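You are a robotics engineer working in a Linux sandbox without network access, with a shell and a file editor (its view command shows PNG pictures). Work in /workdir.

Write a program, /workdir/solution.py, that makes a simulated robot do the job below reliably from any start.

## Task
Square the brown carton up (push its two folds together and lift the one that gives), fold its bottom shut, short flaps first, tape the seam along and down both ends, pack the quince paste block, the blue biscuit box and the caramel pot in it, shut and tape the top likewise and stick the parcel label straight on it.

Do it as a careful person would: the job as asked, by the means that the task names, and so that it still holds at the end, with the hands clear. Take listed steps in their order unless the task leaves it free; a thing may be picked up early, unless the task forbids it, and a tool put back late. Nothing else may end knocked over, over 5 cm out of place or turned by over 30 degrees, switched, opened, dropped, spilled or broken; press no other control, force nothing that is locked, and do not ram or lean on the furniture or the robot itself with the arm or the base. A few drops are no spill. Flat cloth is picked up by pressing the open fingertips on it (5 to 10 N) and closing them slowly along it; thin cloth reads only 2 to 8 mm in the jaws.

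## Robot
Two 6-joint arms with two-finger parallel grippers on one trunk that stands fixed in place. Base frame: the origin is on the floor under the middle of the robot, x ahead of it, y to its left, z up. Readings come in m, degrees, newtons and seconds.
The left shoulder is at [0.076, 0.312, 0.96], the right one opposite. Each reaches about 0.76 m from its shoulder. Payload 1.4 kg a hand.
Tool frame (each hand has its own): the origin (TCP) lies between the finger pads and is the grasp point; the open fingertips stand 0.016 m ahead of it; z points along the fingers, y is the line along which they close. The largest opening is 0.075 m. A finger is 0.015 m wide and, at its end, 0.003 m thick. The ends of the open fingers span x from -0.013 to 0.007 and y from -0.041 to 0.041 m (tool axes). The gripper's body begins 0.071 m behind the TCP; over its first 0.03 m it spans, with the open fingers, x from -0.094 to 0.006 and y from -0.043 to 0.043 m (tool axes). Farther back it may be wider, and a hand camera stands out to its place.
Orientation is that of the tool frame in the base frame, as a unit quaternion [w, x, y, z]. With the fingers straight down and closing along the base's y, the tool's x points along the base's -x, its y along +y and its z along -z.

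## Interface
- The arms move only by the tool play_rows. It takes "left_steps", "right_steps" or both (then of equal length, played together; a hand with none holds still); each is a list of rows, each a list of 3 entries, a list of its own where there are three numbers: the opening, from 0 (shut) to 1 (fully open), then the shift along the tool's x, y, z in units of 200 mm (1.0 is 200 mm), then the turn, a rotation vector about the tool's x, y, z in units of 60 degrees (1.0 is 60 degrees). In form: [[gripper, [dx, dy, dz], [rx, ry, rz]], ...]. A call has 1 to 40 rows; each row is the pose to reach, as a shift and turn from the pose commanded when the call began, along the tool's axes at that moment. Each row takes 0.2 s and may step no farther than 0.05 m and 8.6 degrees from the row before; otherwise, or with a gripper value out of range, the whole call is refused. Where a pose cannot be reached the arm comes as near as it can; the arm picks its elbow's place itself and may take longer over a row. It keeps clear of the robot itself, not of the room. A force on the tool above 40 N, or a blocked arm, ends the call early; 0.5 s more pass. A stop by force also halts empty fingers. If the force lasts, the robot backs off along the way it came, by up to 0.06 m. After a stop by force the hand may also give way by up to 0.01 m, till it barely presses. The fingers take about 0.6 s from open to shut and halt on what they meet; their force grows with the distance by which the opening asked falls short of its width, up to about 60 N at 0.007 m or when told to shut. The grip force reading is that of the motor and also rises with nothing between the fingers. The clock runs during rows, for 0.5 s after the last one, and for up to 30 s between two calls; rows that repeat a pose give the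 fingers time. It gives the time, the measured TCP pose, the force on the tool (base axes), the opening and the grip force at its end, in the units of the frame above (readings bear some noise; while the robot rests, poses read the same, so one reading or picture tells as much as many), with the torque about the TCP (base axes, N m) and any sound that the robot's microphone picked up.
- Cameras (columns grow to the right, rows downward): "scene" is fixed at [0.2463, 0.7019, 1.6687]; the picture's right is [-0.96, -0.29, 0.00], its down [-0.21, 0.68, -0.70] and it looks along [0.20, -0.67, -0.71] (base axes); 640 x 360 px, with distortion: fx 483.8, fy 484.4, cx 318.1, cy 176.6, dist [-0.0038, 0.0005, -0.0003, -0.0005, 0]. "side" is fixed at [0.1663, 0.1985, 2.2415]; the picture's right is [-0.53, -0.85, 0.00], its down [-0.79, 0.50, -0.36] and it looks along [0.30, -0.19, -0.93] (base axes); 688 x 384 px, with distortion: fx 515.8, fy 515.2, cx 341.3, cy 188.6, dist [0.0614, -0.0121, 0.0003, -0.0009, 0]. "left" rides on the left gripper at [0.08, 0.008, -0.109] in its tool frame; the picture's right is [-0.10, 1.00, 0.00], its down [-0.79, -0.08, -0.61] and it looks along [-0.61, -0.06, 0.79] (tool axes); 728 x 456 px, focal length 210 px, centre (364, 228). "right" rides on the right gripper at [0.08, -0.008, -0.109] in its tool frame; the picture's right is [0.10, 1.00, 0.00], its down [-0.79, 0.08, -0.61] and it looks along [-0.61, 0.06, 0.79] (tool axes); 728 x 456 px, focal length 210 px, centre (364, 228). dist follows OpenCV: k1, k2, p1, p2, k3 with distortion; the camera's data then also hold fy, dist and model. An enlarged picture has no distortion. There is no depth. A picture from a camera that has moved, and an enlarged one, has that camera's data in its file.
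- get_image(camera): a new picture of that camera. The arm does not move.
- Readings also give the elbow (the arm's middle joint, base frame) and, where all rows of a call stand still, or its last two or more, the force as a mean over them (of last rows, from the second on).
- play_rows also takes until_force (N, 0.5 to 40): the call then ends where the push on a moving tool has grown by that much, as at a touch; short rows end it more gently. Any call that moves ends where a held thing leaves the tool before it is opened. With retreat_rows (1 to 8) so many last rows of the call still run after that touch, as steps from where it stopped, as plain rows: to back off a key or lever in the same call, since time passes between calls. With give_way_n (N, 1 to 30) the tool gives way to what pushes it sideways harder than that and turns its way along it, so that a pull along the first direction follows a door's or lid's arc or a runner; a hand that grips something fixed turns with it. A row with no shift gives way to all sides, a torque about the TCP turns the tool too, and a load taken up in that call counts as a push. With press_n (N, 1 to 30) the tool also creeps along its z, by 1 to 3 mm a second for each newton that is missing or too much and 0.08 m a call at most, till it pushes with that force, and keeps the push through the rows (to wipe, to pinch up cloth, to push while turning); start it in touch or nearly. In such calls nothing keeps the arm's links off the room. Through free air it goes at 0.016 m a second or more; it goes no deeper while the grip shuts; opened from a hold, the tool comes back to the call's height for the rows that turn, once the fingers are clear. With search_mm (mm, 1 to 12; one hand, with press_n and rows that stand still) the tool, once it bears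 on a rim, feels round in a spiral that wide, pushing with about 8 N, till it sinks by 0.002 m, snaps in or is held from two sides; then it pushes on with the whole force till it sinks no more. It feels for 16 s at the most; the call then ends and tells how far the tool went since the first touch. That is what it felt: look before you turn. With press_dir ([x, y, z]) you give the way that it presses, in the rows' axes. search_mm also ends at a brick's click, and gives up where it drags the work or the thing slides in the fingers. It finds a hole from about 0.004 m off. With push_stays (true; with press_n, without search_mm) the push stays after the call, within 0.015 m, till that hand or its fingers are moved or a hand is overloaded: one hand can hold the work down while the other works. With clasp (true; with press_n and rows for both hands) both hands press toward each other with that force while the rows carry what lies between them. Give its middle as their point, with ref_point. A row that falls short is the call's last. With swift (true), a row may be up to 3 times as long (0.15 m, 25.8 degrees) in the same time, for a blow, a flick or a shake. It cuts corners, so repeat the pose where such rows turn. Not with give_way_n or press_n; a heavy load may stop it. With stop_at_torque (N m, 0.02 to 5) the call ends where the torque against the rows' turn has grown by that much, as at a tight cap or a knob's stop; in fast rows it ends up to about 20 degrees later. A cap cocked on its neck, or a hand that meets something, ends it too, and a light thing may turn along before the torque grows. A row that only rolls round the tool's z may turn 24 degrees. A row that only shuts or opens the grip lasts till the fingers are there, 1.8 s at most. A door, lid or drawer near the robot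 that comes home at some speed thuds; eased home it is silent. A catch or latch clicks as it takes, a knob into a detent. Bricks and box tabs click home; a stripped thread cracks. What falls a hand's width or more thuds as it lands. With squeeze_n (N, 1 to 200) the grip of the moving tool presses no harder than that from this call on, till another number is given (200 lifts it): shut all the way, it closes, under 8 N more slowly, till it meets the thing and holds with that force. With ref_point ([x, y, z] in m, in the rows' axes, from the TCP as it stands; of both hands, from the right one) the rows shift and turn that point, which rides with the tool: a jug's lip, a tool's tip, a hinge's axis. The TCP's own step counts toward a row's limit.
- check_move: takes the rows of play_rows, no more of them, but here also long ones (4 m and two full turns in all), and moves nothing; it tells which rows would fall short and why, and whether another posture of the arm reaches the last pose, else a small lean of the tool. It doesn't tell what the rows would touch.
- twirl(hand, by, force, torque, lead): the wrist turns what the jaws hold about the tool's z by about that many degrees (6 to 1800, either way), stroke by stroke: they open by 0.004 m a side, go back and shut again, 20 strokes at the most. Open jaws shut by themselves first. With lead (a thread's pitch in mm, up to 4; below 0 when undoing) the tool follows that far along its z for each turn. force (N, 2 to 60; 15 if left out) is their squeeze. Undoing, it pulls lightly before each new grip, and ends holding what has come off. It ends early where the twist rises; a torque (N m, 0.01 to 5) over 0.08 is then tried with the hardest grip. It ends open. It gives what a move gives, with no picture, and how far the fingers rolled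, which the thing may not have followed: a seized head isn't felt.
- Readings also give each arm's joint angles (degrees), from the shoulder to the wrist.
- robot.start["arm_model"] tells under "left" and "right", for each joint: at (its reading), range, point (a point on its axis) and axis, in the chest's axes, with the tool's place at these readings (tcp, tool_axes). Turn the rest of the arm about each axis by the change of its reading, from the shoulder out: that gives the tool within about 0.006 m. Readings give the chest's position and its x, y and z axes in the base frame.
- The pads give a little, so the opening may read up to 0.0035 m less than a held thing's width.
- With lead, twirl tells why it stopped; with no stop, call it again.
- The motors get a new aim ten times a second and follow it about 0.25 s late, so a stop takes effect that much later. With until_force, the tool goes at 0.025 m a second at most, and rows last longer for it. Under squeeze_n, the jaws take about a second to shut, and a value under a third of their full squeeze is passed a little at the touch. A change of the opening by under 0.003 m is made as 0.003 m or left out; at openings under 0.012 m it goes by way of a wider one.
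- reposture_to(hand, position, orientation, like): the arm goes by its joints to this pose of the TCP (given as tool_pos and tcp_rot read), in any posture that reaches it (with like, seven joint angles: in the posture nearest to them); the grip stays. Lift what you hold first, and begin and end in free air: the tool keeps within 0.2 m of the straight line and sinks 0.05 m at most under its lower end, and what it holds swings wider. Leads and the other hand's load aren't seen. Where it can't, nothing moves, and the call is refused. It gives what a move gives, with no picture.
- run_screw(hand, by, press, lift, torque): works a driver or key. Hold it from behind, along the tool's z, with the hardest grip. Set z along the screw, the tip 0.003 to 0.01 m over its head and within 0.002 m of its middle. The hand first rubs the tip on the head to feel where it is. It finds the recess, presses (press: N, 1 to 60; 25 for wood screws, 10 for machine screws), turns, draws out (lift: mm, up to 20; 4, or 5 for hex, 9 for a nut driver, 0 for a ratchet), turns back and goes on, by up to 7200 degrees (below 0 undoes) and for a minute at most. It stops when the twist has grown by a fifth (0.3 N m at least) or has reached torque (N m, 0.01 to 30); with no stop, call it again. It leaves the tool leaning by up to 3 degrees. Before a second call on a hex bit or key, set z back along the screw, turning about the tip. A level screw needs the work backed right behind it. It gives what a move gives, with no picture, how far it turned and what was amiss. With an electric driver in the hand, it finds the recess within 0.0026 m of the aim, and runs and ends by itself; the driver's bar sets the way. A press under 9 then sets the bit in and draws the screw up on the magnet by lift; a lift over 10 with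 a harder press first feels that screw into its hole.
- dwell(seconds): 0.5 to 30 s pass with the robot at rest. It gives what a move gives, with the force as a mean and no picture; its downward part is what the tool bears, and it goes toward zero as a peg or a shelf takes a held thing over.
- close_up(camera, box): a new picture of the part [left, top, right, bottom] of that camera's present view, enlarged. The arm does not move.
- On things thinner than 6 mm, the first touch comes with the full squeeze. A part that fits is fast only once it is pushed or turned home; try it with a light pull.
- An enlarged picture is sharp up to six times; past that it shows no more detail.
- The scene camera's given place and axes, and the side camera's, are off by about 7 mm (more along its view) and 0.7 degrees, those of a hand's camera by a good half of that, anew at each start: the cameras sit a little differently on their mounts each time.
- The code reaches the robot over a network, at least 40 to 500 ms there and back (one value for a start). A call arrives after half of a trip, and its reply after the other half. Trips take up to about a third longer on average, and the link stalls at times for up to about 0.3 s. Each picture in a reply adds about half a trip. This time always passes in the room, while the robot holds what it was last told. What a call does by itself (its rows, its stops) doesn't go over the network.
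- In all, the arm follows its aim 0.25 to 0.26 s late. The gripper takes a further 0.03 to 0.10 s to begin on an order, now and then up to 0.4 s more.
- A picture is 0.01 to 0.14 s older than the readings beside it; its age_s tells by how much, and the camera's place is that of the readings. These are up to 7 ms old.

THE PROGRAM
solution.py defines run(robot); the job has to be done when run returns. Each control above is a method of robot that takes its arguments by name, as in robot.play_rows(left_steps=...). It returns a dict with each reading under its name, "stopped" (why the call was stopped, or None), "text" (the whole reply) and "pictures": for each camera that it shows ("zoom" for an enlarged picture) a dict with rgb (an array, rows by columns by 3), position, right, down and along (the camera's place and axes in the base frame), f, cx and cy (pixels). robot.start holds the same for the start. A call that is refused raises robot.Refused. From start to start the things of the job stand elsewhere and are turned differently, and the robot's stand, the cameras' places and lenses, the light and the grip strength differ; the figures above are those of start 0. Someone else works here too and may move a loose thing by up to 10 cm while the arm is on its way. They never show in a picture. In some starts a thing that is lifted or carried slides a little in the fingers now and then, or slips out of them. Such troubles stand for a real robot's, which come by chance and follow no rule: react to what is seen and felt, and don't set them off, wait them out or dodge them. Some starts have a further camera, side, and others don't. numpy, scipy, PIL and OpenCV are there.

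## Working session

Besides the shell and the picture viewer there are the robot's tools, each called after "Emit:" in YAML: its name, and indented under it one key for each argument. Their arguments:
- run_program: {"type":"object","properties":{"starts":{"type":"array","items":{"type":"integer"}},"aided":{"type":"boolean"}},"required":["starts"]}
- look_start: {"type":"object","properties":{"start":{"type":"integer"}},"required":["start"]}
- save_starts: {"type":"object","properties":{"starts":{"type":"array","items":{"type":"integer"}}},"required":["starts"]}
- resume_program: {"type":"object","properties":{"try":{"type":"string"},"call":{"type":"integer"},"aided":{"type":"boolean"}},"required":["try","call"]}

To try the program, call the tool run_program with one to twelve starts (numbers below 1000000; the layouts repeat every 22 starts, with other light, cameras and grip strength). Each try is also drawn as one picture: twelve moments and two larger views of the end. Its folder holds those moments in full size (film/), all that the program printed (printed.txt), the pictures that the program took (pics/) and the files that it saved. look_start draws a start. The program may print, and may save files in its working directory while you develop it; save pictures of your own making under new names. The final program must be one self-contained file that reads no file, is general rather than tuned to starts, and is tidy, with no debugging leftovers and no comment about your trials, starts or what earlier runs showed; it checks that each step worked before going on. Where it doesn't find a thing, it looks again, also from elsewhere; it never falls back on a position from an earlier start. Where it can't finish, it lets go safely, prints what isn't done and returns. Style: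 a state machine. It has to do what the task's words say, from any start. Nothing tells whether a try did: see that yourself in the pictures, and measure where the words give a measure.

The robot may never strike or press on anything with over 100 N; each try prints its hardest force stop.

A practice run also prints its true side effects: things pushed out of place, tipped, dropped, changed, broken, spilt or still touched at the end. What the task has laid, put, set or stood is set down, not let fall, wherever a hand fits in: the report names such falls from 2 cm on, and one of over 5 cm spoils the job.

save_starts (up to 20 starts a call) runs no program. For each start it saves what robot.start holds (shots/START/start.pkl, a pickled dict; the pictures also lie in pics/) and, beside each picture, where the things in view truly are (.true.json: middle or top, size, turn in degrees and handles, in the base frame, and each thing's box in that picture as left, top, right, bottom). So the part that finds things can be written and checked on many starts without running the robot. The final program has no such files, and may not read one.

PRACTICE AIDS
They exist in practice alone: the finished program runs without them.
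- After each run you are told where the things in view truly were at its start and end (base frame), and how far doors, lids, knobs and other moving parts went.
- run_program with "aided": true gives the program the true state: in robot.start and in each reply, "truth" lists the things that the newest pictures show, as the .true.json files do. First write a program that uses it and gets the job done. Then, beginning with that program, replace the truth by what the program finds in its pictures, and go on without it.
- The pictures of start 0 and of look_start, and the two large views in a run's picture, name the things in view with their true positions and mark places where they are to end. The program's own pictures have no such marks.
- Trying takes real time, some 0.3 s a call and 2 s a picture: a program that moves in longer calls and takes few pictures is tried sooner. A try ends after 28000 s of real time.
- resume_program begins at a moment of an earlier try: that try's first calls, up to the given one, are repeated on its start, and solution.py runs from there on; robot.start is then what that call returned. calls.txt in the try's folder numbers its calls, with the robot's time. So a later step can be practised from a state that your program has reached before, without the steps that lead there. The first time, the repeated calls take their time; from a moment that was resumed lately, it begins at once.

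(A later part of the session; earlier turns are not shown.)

View /tmp/m.png

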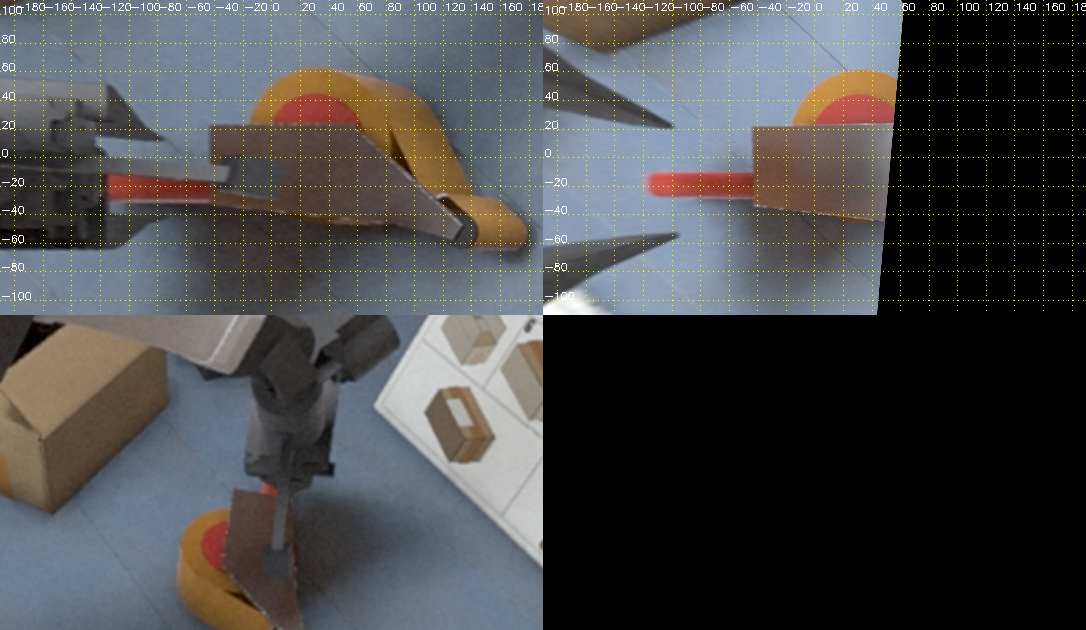

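```bash
cd /workdir/src; ls -la; wc -l *.py; cat j_z_gun.py
```

```text
total 256
drwxr-xr-x  2 agent agent  4096 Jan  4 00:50 .
drwxr-xr-x 13 agent agent  4096 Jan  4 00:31 ..
-rw-r--r--  1 agent agent  7169 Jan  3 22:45 a_geometry.py
-rw-r--r--  1 agent agent 11850 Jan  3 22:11 b_rig.py
-rw-r--r--  1 agent agent  7873 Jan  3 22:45 c_models.py
-rw-r--r--  1 agent agent  9908 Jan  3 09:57 d_vision.py
-rw-r--r--  1 agent agent  9909 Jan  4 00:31 devtools.py
-rw-r--r--  1 agent agent  4741 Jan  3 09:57 e_survey.py
-rw-r--r--  1 agent agent   293 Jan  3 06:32 ed.py
-rw-r--r--  1 agent agent   867 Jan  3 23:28 ends.py
-rw-r--r--  1 agent agent  7519 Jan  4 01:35 f_scene.py
-rw-r--r--  1 agent agent  2750 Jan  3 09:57 fake.py
-rw-r--r--  1 agent agent 16704 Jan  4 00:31 g_goods.py
-rw-r--r--  1 agent agent  9783 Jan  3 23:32 h_square.py
-rw-r--r--  1 agent agent 10113 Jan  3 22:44 i_flaps.py
-rw-r--r--  1 agent agent 12655 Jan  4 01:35 j_tape.py
-rw-r--r--  1 agent agent 10497 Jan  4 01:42 j_z_gun.py
-rw-r--r--  1 agent agent  9206 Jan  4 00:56 k_pack.py
-rw-r--r--  1 agent agent  5633 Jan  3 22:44 l_label.py
-rw-r--r--  1 agent agent  1757 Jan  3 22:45 lint.py
-rw-r--r--  1 agent agent  1012 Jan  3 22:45 mk.py
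-rw-r--r--  1 agent agent  5730 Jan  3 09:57 off.py
-rw-r--r--  1 agent agent  1105 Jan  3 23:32 plan.py
-rw-r--r--  1 agent agent   661 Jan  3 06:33 v.py
-rw-r--r--  1 agent agent   606 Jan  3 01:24 x1.py
-rw-r--r--  1 agent agent   680 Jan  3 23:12 x10.py
-rw-r--r--  1 agent agent  1357 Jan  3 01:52 x2.py
-rw-r--r--  1 agent agent   392 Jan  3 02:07 x3.py
-rw-r--r--  1 agent agent  1507 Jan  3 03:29 x4.py
-rw-r--r--  1 agent agent  2819 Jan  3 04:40 x5.py
-rw-r--r--  1 agent agent   773 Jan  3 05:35 x6.py
-rw-r--r--  1 agent agent  1897 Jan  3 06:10 x7.py
-rw-r--r--  1 agent agent  6530 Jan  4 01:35 x8.py
-rw-r--r--  1 agent agent   547 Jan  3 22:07 x9.py
-rw-r--r--  1 agent agent  7548 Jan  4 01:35 z_job.py
   219 a_geometry.py
   232 b_rig.py
   165 c_models.py
   188 d_vision.py
   174 devtools.py
    89 e_survey.py
     4 ed.py
    10 ends.py
   147 f_scene.py
    44 fake.py
   340 g_goods.py
   184 h_square.py
   191 i_flaps.py
   235 j_tape.py
   187 j_z_gun.py
   156 k_pack.py
   109 l_label.py
    25 lint.py
    19 mk.py
    98 off.py
    22 plan.py
    11 v.py
    18 x1.py
     8 x10.py
    22 x2.py
     7 x3.py
    25 x4.py
    56 x5.py
    14 x6.py
    23 x7.py
    99 x8.py
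     9 x9.py
   204 z_job.py
  3334 total


# ================================================================ getting the gun back after a fall

GUN_HULL = np.concatenate([*KINDS[GUN].bodies, prism(oblong(0.03, 0.05, 0.139, -0.037), 0, 0.058)])
GUN_HUB = prism(disc(0.036, 0.0325, 0.0075), 0.053, 0.054)
GUN_MARKS = {RED: vec(*[(x, -0.017, 0.029) for x in np.linspace(-0.145, -0.04, 8)],
                      *[(x, y, 0.054) for x, y in disc(0.022, 0.0325, 0.0075)[::5]]),
             AMBER: vec(*[(x, y, 0.045) for x, y in disc(0.048, 0.0325, 0.0075)[::4]],
                        (0.095, 0.0, 0.029), (0.11, -0.025, 0.029), (0.135, -0.052, 0.029))}
GUN_HOOKS = (((-0.11, -0.017, 0.029), 0.014, 0.015, 0.014),   # a part's middle, its far edge beyond and above that, the jaws' width
             ((0.0325, 0.0075, 0.029), 0.048, 0.025, 0.055))


def resting(place, roll=0, pitch=0):
    """The frame of a gun that touches the table, rolled about its length and with its handle raised by the pitch."""
    T = on_table(place) @ pose(R=rot(Y, pitch) @ rot(X, roll)) @ pose(-0.029 * Z)
    return shifted(T, (TABLE - apply(T, GUN_HULL)[:, 2].min()) * Z)


def gun_likeness(views, S, shifts=np.zeros((1, 3))):
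    """For each shift of a frame, how many of the gun's marks show their colour, less those that show the bare table."""
    total = 0
    for view, (colour, marks) in itertools.product(views, GUN_MARKS.items()):
        found = colour_at(view, view.project(apply(S, marks) + shifts[:, None]))
        total += (found == colour).sum(1) - (found == TOP).sum(1)
    return total


def fit_gun(views, S):
    """The gun's frame near a guess, and how well the pictures agree with it."""
    def parts(x):
        handle, roll, hub = (apply(S @ pose(x[:3], spin(x[3:])), body) for body in (*KINDS[GUN].bodies, GUN_HUB))
        return [([handle], (RED,), (TOP, WHITE, CARDBOARD, DARK)), ([roll], (AMBER,), (TOP, WHITE)), ([hub], (RED,), (AMBER,))]
    x, votes = fit(views, parts, np.zeros(6), (0.02, 0.02, 0.02, 15, 15, 15), (24, 12, 6, 3, 3))
    return S @ pose(x[:3], spin(x[3:])), agreement(votes[:2].sum(0))


def search_gun(views, middle, reach):
    """The same without a guess, in a square round a point."""
    shifts = vec(*itertools.product(*[np.linspace(-reach, reach, 45)] * 2, [0]))

    def best(S):
        scores = gun_likeness(views, S, shifts)
        return shifted(S, shifts[np.argmax(scores)]), scores.max()
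    guesses = [max((best(resting((*middle[:2], yaw), roll, pitch)) for yaw in range(0, 360, 12)), key=lambda guess: guess[1])[0]
               for roll in (0, 90, 180, 270) for pitch in (0, 25)]
    return max((fit_gun(views, S) for S in guesses), key=lambda found: gun_likeness(views, found[0])[0])


def find_gun(scene):
    """The gun's frame, however it has come to lie."""
    rig, views = scene.rig, []
    for q in (HOME["right"], *POSTURES[[1, 3, 5]]):
        rig.travel(right=rig.true_pose("right", q))
        views += [rig.look(camera) for camera in (["right"] if views else rig.cameras)]
        middle = search_gun(views, (0.6, -0.4), 0.44)[0][:3, 3]
        S, share = search_gun(views + [rig.zoom(scene.overview, middle, 0.24)], middle, 0.15)
        print('   gun', show_gun(rig, S), '%.2f' % share)
        if share > 0.6:
            scene.places[GUN] = vec(*S[:2, 3], heading(S[:3, 0]))
            return S
    raise Trouble("the gun is not to be seen")


def handle_grips(rig, S, things):
    """The ways to take the handle of a gun that lies at S, from any of its sides, best first, as (grip, thickness)."""
    grips, blocks = [], things + [block(S, (0.0325, 0.0075, 0.029), (0.1, 0.1, 0.05))]
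    for side, tilt, camera in itertools.product((0, 90, 180, 270), range(-50, 51, 10), (X, -X)):
        G = GUN_ON_TABLE @ at_point(GUN_GRIP[:3, 3], rot(X, side) @ rot(Y, tilt) @ aim(-Z, camera), 0.002 * Z)
        thickness = 0.03 if side % 180 else 0.022
        if (S @ G)[2, 2] < -0.4:
            T, hand = rig.eased("right", S @ G), hand_balls(thickness + 0.026)
            gap = min(clearance(T @ pose(-back * Z), hand, blocks) for back in (0, 0.03, 0.06))
            if gap > 0.006 and angle_between(T, S @ G) < 26 and clearance(T, hand, [TABLE_TOP]) > 0.001:
                grips.append((min(rig.comfort("right", S @ G), 15) + 1000 * min(gap, 0.015), G, thickness))
    return [grip[1:] for grip in sorted(grips, key=lambda grip: -grip[0])]


def gun_way(rig, S, E, G, blocks):
    """The hand's poses that carry the gun from over S to over E, as low as the other things allow, or None."""
    balls = np.vstack([np.column_stack([apply(inv(G), GUN_HULL), np.zeros(len(GUN_HULL))]), hand_balls(0.03)])
    for lift, delay in itertools.product((0.04, 0.09, 0.15, 0.22), (1, 3, 0.4)):
        a, b = (rig.motors("right", rig.eased("right", shifted(F @ G, lift * Z))) for F in (S, E))
        way = [rig.true_pose("right", a + (b - a) * vec(s, s, s, s, s, s ** delay)) for s in np.linspace(0, 1, 15)]
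        if all(clearance(T, balls, blocks) > min(0.012, clearance(way[0], balls, blocks) - 0.003) for T in way):
            return way
    return None


def round_gun(scene):
    """All that the gun and the hand on it have to keep clear of; the carton's long flaps may stand up like a roof."""
    W, roof = scene.rim(), FLAP * abs(cosd(min(scene.box[[4, 6]])))
    carton = [block(W, (0, 0, -0.1), (LONG + 0.008, SHORT + 0.008, 0.21)), block(W, (0, 0, 0), (LONG, 0.08, 2 * roof))]
    return scene.obstacles(GUN) + carton + [ROBOT_BODY]


def plan_return(scene, S):
    """How one grip brings the gun nearest to lying as it belongs: the grip, its thickness, the hand's way and the gun's last frame."""
    rig, home, things = scene.rig, scene.gun_home, round_gun(scene)
    blocks, inward = things + [TABLE_TOP], toward(heading(arm_base("right") - home))
    grips = handle_grips(rig, S, things)
    for roll, turn, nearer in itertools.product((0, 35, -35, 90, -90), sorted(range(-160, 181, 20), key=abs), (0, 0.07, 0.14)):
        E = resting(home + nearer * inward + turn * Z, roll)
        if scene.support(E[:2, 3]) > 0.1 and clearance(E @ GUN_ON_TABLE, GUN_BALLS, things) > 0.01:
            for G, thickness in grips:
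                if low_room(rig, E @ G, "right") > 1 and clearance(E @ G, OPEN_HAND, blocks) > 0.003:
                    way = gun_way(rig, S, E, G, blocks)
                    if way:
                        print('   return', roll, turn, nearer, fm((S @ G)[:3, 2], 2), 'lift%.0f' % (1000 * (way[0] - S @ G)[2, 3]))
                        return G, thickness, way, E
    return None


def shift_gun(scene, S, G, thickness, way, E):
    """Takes the gun that lies at S and leaves it at E."""
    rig = scene.rig

    def backed(F, up=0.0):
        return rig.eased("right", shifted(rig.eased("right", F @ G) @ pose(-0.05 * Z), up * Z))
    rig.travel({"right": thickness + 0.026}, right=[backed(S, up) for up in (0.2, 0.12, 0.04)])
    seen, share = fit_gun(scene.views(S[:3, 3], 0.24, ["right"]), S)
    print('   gun', show_gun(rig, seen), '%.2f' % share)
    if share < 0.5 or norm(((seen - S) @ G)[:3, 3]) > 0.025:
        raise Trouble("the gun has moved")
    P = rig.eased("right", seen @ G)
    rig.move("right", backed(seen), step=0.015)
    rig.settle(right=backed(seen))
    rig.move("right", P, step=0.008)
    rig.settle(within=0.003, right=P)
    rig.jaws(200, right=0)
    if not 0.016 < rig.opening("right") < 0.036:
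        raise Trouble("the gun is not in the jaws")
    rig.load["right"] = (4.5 * Z, apply(inv(G), (0.0265, 0, 0.029)))
    way = [rig.order("right", T) for T in (*way, shifted(E @ G, 0.02 * Z))]
    rig.load["right"] = None
    rig.move("right", *way, step=0.02, carrying=True)
    rig.move("right", shifted(E @ G, -0.002 * Z), step=0.008)
    rig.go({"right": E @ G, "width": {"right": 0.066}}, step=0.0003)
    rig.move("right", backed(E), backed(E, 0.15), step=0.015)


def draw_gun(scene, S):
    """Hooks the fingers behind the handle or the roll of a gun that lies far off and draws it nearer; tells whether it could."""
    rig, things = scene.rig, round_gun(scene)
    for pitch, (middle, beyond, up, width) in itertools.product(range(50, 21, -2), GUN_HOOKS):
        reach = (apply(S, middle) - arm_base("right")) * (1, 1, 0)
        way, shift = unit(reach), -0.13 * unit(reach)
        T = at_point(apply(S, middle) + beyond * way + up * Z, aim(toward(heading(way), pitch), -Z), STRAIGHT_EDGE - 0.015 * Z)
        gap = min(clearance(shifted(S @ GUN_ON_TABLE, shift), GUN_BALLS, things),
                  *(clearance(shifted(T, s * shift), hand_balls(width), things + [TABLE_TOP]) for s in (0, 0.5, 1)))
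        if norm(reach) > 0.55 and rig.room("right", T) > 3 and gap > 0.008:
            print('   draw gun', pitch, width)
            rig.travel({"right": width}, right=[rig.eased("right", shifted(T, up * Z)) for up in (0.18, 0.1, 0.03)])
            rig.move("right", T, *[rig.order("right", shifted(T, s * shift), -5 * Z) for s in np.linspace(0, 1, 5)], step=0.006)
            rig.move("right", *[rig.eased("right", shifted(T, 0.85 * shift + up * Z)) for up in (0.01, 0.15)], step=0.015)
            return True
    return False


def return_gun(scene):
    """Brings the gun back to where and how it lay, grip by grip; tells whether the hand had room for that."""
    for _ in range(6):
        S = find_gun(scene)
        if S[2, 2] > 0.97 and near(scene.places[GUN], scene.gun_home, 0.025, 15):
            scene.gun_away = False
            return True
        plan = plan_return(scene, S)
        if plan:
            shift_gun(scene, S, *plan)
        elif not draw_gun(scene, S):
            return False
    raise Trouble("the gun is not back in its place")


def spot_off_gun(scene):
    """Where the carton can be shoved sideways to leave the most room round the gun's handle."""
    here, blocks = scene.box[:3], scene.obstacles(GUN)
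    handle = block(on_table(scene.places[GUN]), (-0.06, -0.017, 0), (0.1, 0.02, 0.5))
    changes = [across * toward(here[2] + 90 + turn / 2) + turn * Z
               for across in (0, 0.05, -0.05, 0.1, -0.1, 0.15) for turn in range(-45, 61, 15)]

    def merit(change):
        way, spot = [rim_frame(here + s * change, scene.legs) for s in (0.3, 0.6, 1)], here + change
        gap = min(scene.support(spot) - 0.06, *(clearance(W, CARTON_BALLS, blocks) for W in way))
        return clearance(way[-1], CARTON_BALLS, [handle]) - (gap < 0.008) - (not -35 < spot[2] < 45) - (not -0.27 < spot[1] < 0.05)
    return here + max(changes, key=merit)
```

```bash
cd /workdir/src; cat z_job.py; cat mk.py
```

```text
# ================================================================ the job


MILESTONES = ("squared", "bottom taped", *PACKING, "top taped", "labelled")
WITH_GOODS = ("clear", "bring", "pack", "recover")


class Job:
    """The state machine. A working state does one step; "inspect" then looks at the carton and names the next state."""

    def __init__(self, robot):
        self.rig = Rig(robot)
        self.scene = Scene(self.rig)
        self.done = []
        self.spot = self.taping_spot = None     # where the carton is to go next, and where it is taped
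        self.tries = collections.Counter()

    def work(self, state="survey"):
        while state != "finished" and self.tried(state) < 6:
            self.tries[state, len(self.done)] += 1
            try:
                state = getattr(self, state)() or "inspect"
            except (Trouble, self.rig.robot.Refused) as trouble:
                print(f"{state}: {trouble}")
                self.let_go()
                state = "survey" if state == "survey" else "recover" if state in WITH_GOODS else "inspect"
        missing = [f"{step} packed" if step in GOODS else step for step in MILESTONES if step not in self.done]
        print("The job is done." if state == "finished" else f"Given up at '{state}'. Not done: {', '.join(missing)}.")

    def tried(self, state):
        return self.tries[state, len(self.done)]

    def forget(self, *states):
        for state in states:
            self.tries[state, len(self.done)] = 0

    def at_spot(self, spot, state):
        """This state, or first the one that brings the folded carton to the spot for it."""
        self.spot = spot
        return state if near(self.scene.box, spot, 0.027, 8) or self.tried("shove") > min(self.tried(state) + 2, 4) else "shove"

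    def reach(self, milestone):
        if milestone not in self.done:
            self.done.append(milestone)

    def let_go(self):
        """Takes the hands off the work, the upper one first; what they carry goes back to its place."""
        rig = self.rig
        rig.wait(1)
        for h in sorted(HANDS, key=lambda h: -apply(rig.tool(h), WRIST_IN_TOOL)[2]):
            put_back = self.scene.put_back[h] if rig.opening(h) > 0.015 else None
            here = rig.tool(h)
            try:
                rig.cmd[h] = rig.order(h, here) if put_back else here
                rig.sync(h)
                if put_back:
                    rig.move(h, rig.order(h, shifted(here, max(0.03, 1.0 - here[2, 3]) * Z)), step=0.015)
                    put_back()
                else:
                    rig.jaws(**{h: min(0.075, rig.opening(h) + 0.015)})
                    back = shifted(here @ pose(-0.06 * Z), 0.02 * Z)
                    rig.move(h, *[rig.eased(h, shifted(back, s * max(0.0, 1.02 - back[2, 3]) * Z)) for s in (0, 0.3, 0.6, 1)], step=0.015)
                self.scene.home(h)
            except (Trouble, rig.robot.Refused) as trouble:
                print(f"letting go: {trouble}")
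            self.scene.put_back[h] = rig.load[h] = None

    # ---- states that look

    def survey(self):
        self.scene.survey(POSTURES)
        self.scene.home()
        for name in (*GOODS, GUN, LABEL):
            if name not in self.scene.places:
                self.scene.seek(name)
        return "clear"

    def inspect(self):
        scene = self.scene
        views = scene.find_carton()
        self.forget("inspect")
        if scene.box is None:
            if not all(out_of_way(scene, name, scene.places[name]) for name in GOODS):
                return "clear"
            if scene.tube[3] > (86 if self.tried("square") < 3 else 78):
                return "stand"
            return "square" if near(scene.tube, opening_spot(scene), *((0.025, 8) if lies_flat(scene) else (0.15, 20))) else "drag"
        self.reach("squared")
        end = "bottom" if scene.legs else "top"
        if scene.gun_away:
            return "return_gun"
        if scene.box[6] > 41:
            if f"{end} taped" not in self.done:
                if not (self.tried("tape") and taped(scene, views)):
                    return self.at_spot(self.taping_spot, "tape")
                self.reach(f"{end} taped")
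            if scene.legs:
                roomy = vec(packing_spot(scene)[0] + 0.01, -0.15, -8)
                return self.at_spot(roomy, "turn") if turning_hold(scene) > 0.015 else "turn"
            if not label_on_top(scene, views):
                return self.at_spot(labelling_spot(scene), "label")
            return "finished" if "labelled" in self.done else "smooth"
        if scene.box[4] > 41:
            return "second_flap"
        if not near(scene.box, packing_spot(scene), 0.025, 10):
            return "place"
        if not scene.legs and self.unpacked():
            if "flared" not in self.done:
                return "flare"
            name = self.unpacked()[0]
            return "bring" if name in scene.places and not ready(scene, name, scene.places[name]) else "pack"
        barred = not scene.legs or max(scene.box[[4, 6]]) > 5 or self.tried("first_flaps")
        if barred and not half_folded(scene) and self.tried("spread") <= self.tried("first_flaps"):
            return "spread"
        return "first_flaps"

    def recover(self):
        """Finds the goods again. One that is gone from the table after the hand was over the open carton has fallen in."""
        scene = self.scene
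        over_carton = not scene.legs and norm(self.rig.tool("left")[:2, 3] - scene.box[:2]) < 0.2
        for name in self.unpacked():
            try:
                scene.seek(name, ON_SIDE.get(name, name))
            except Trouble:
                if not over_carton or name != self.unpacked()[0]:
                    raise
                scene.places.pop(name, None)
        for name, look in ON_SIDE.items():
            if look in scene.places:
                lay_flat(scene, name)
                return "recover"
        return "inspect"

    # ---- states that work

    def clear(self):
        clear_table(self.scene)

    def drag(self):
        drag_flat(self.scene)

    def square(self):
        square_up(self.scene)

    def stand(self):
        stand_up(self.scene)

    def place(self):
        shift_open_carton(self.scene, packing_spot(self.scene))

    def spread(self):
        spread_long_flaps(self.scene)

    def flare(self):
        flare_short_flaps(self.scene)
        self.reach("flared")

    def first_flaps(self):
        fold_first_flaps(self.scene)

    def second_flap(self):
        self.taping_spot = taping_spot(self.scene)
        carry_by_flap(self.scene, self.taping_spot, flap_pinch(self.scene.box[6]))
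        fold_second_long_flap(self.scene)

    def shove(self):
        shove(self.scene, self.spot)

    def tape(self):
        tape_seam(self.scene)

    def return_gun(self):
        if return_gun(self.scene):
            self.forget("return_gun", "shove")
            return "inspect"
        self.spot = spot_off_gun(self.scene)
        return "shove"

    def turn(self):
        turn_over(self.scene)

    def unpacked(self):
        return [name for name in PACKING if name not in self.done]

    def bring(self):
        make_ready(self.scene, self.unpacked()[0])

    def pack(self):
        name = self.unpacked()[0]
        pack(self.scene, name)
        self.reach(name)

    def label(self):
        stick_label(self.scene)

    def smooth(self):
        smooth_label(self.scene)
        self.reach("labelled")


def run(robot):
    Job(robot).work()
import zlib, sys, pickle, base64, glob, os, io
exp=sys.argv[1]; res=''
if len(sys.argv)>2:
    a=sys.argv[2].split(':'); run=glob.glob(f'/workdir/runs/{int(a[0]):03d}_'+('start'+a[1] if len(a)>1 else '*'))[0]
    m=pickle.load(open(run+'/marks.pkl','rb'))[sys.argv[3]]
    res=base64.b64encode(m).decode()
    class U(pickle.Unpickler):
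        def find_class(s,mod,name):
            try: return super().find_class(mod,name)
            except Exception: return type(name,(),{})
    print('try',os.path.basename(run),'call',U(io.BytesIO(zlib.decompress(m))).load()['n'])
os.chdir('/workdir/src')
s=''.join(open(p).read() for p in sorted(glob.glob('?_*.py')))
if exp!='final': s+=open('devtools.py').read()+f'\nRESUME={res!r}\n'+open(exp).read()+'STOP_AT=%r;TRACE=%r\n'%(os.environ.get('STOP','').split(','),os.environ.get('TRACE','').split(','))
else:
    import re
    s=re.sub(r"(?m)^ *(print\('.*|print\(\)|self\.share = .*)\n",'',s)
compile(s,'solution.py','exec')
open('/workdir/solution.py','w').write(s)
```

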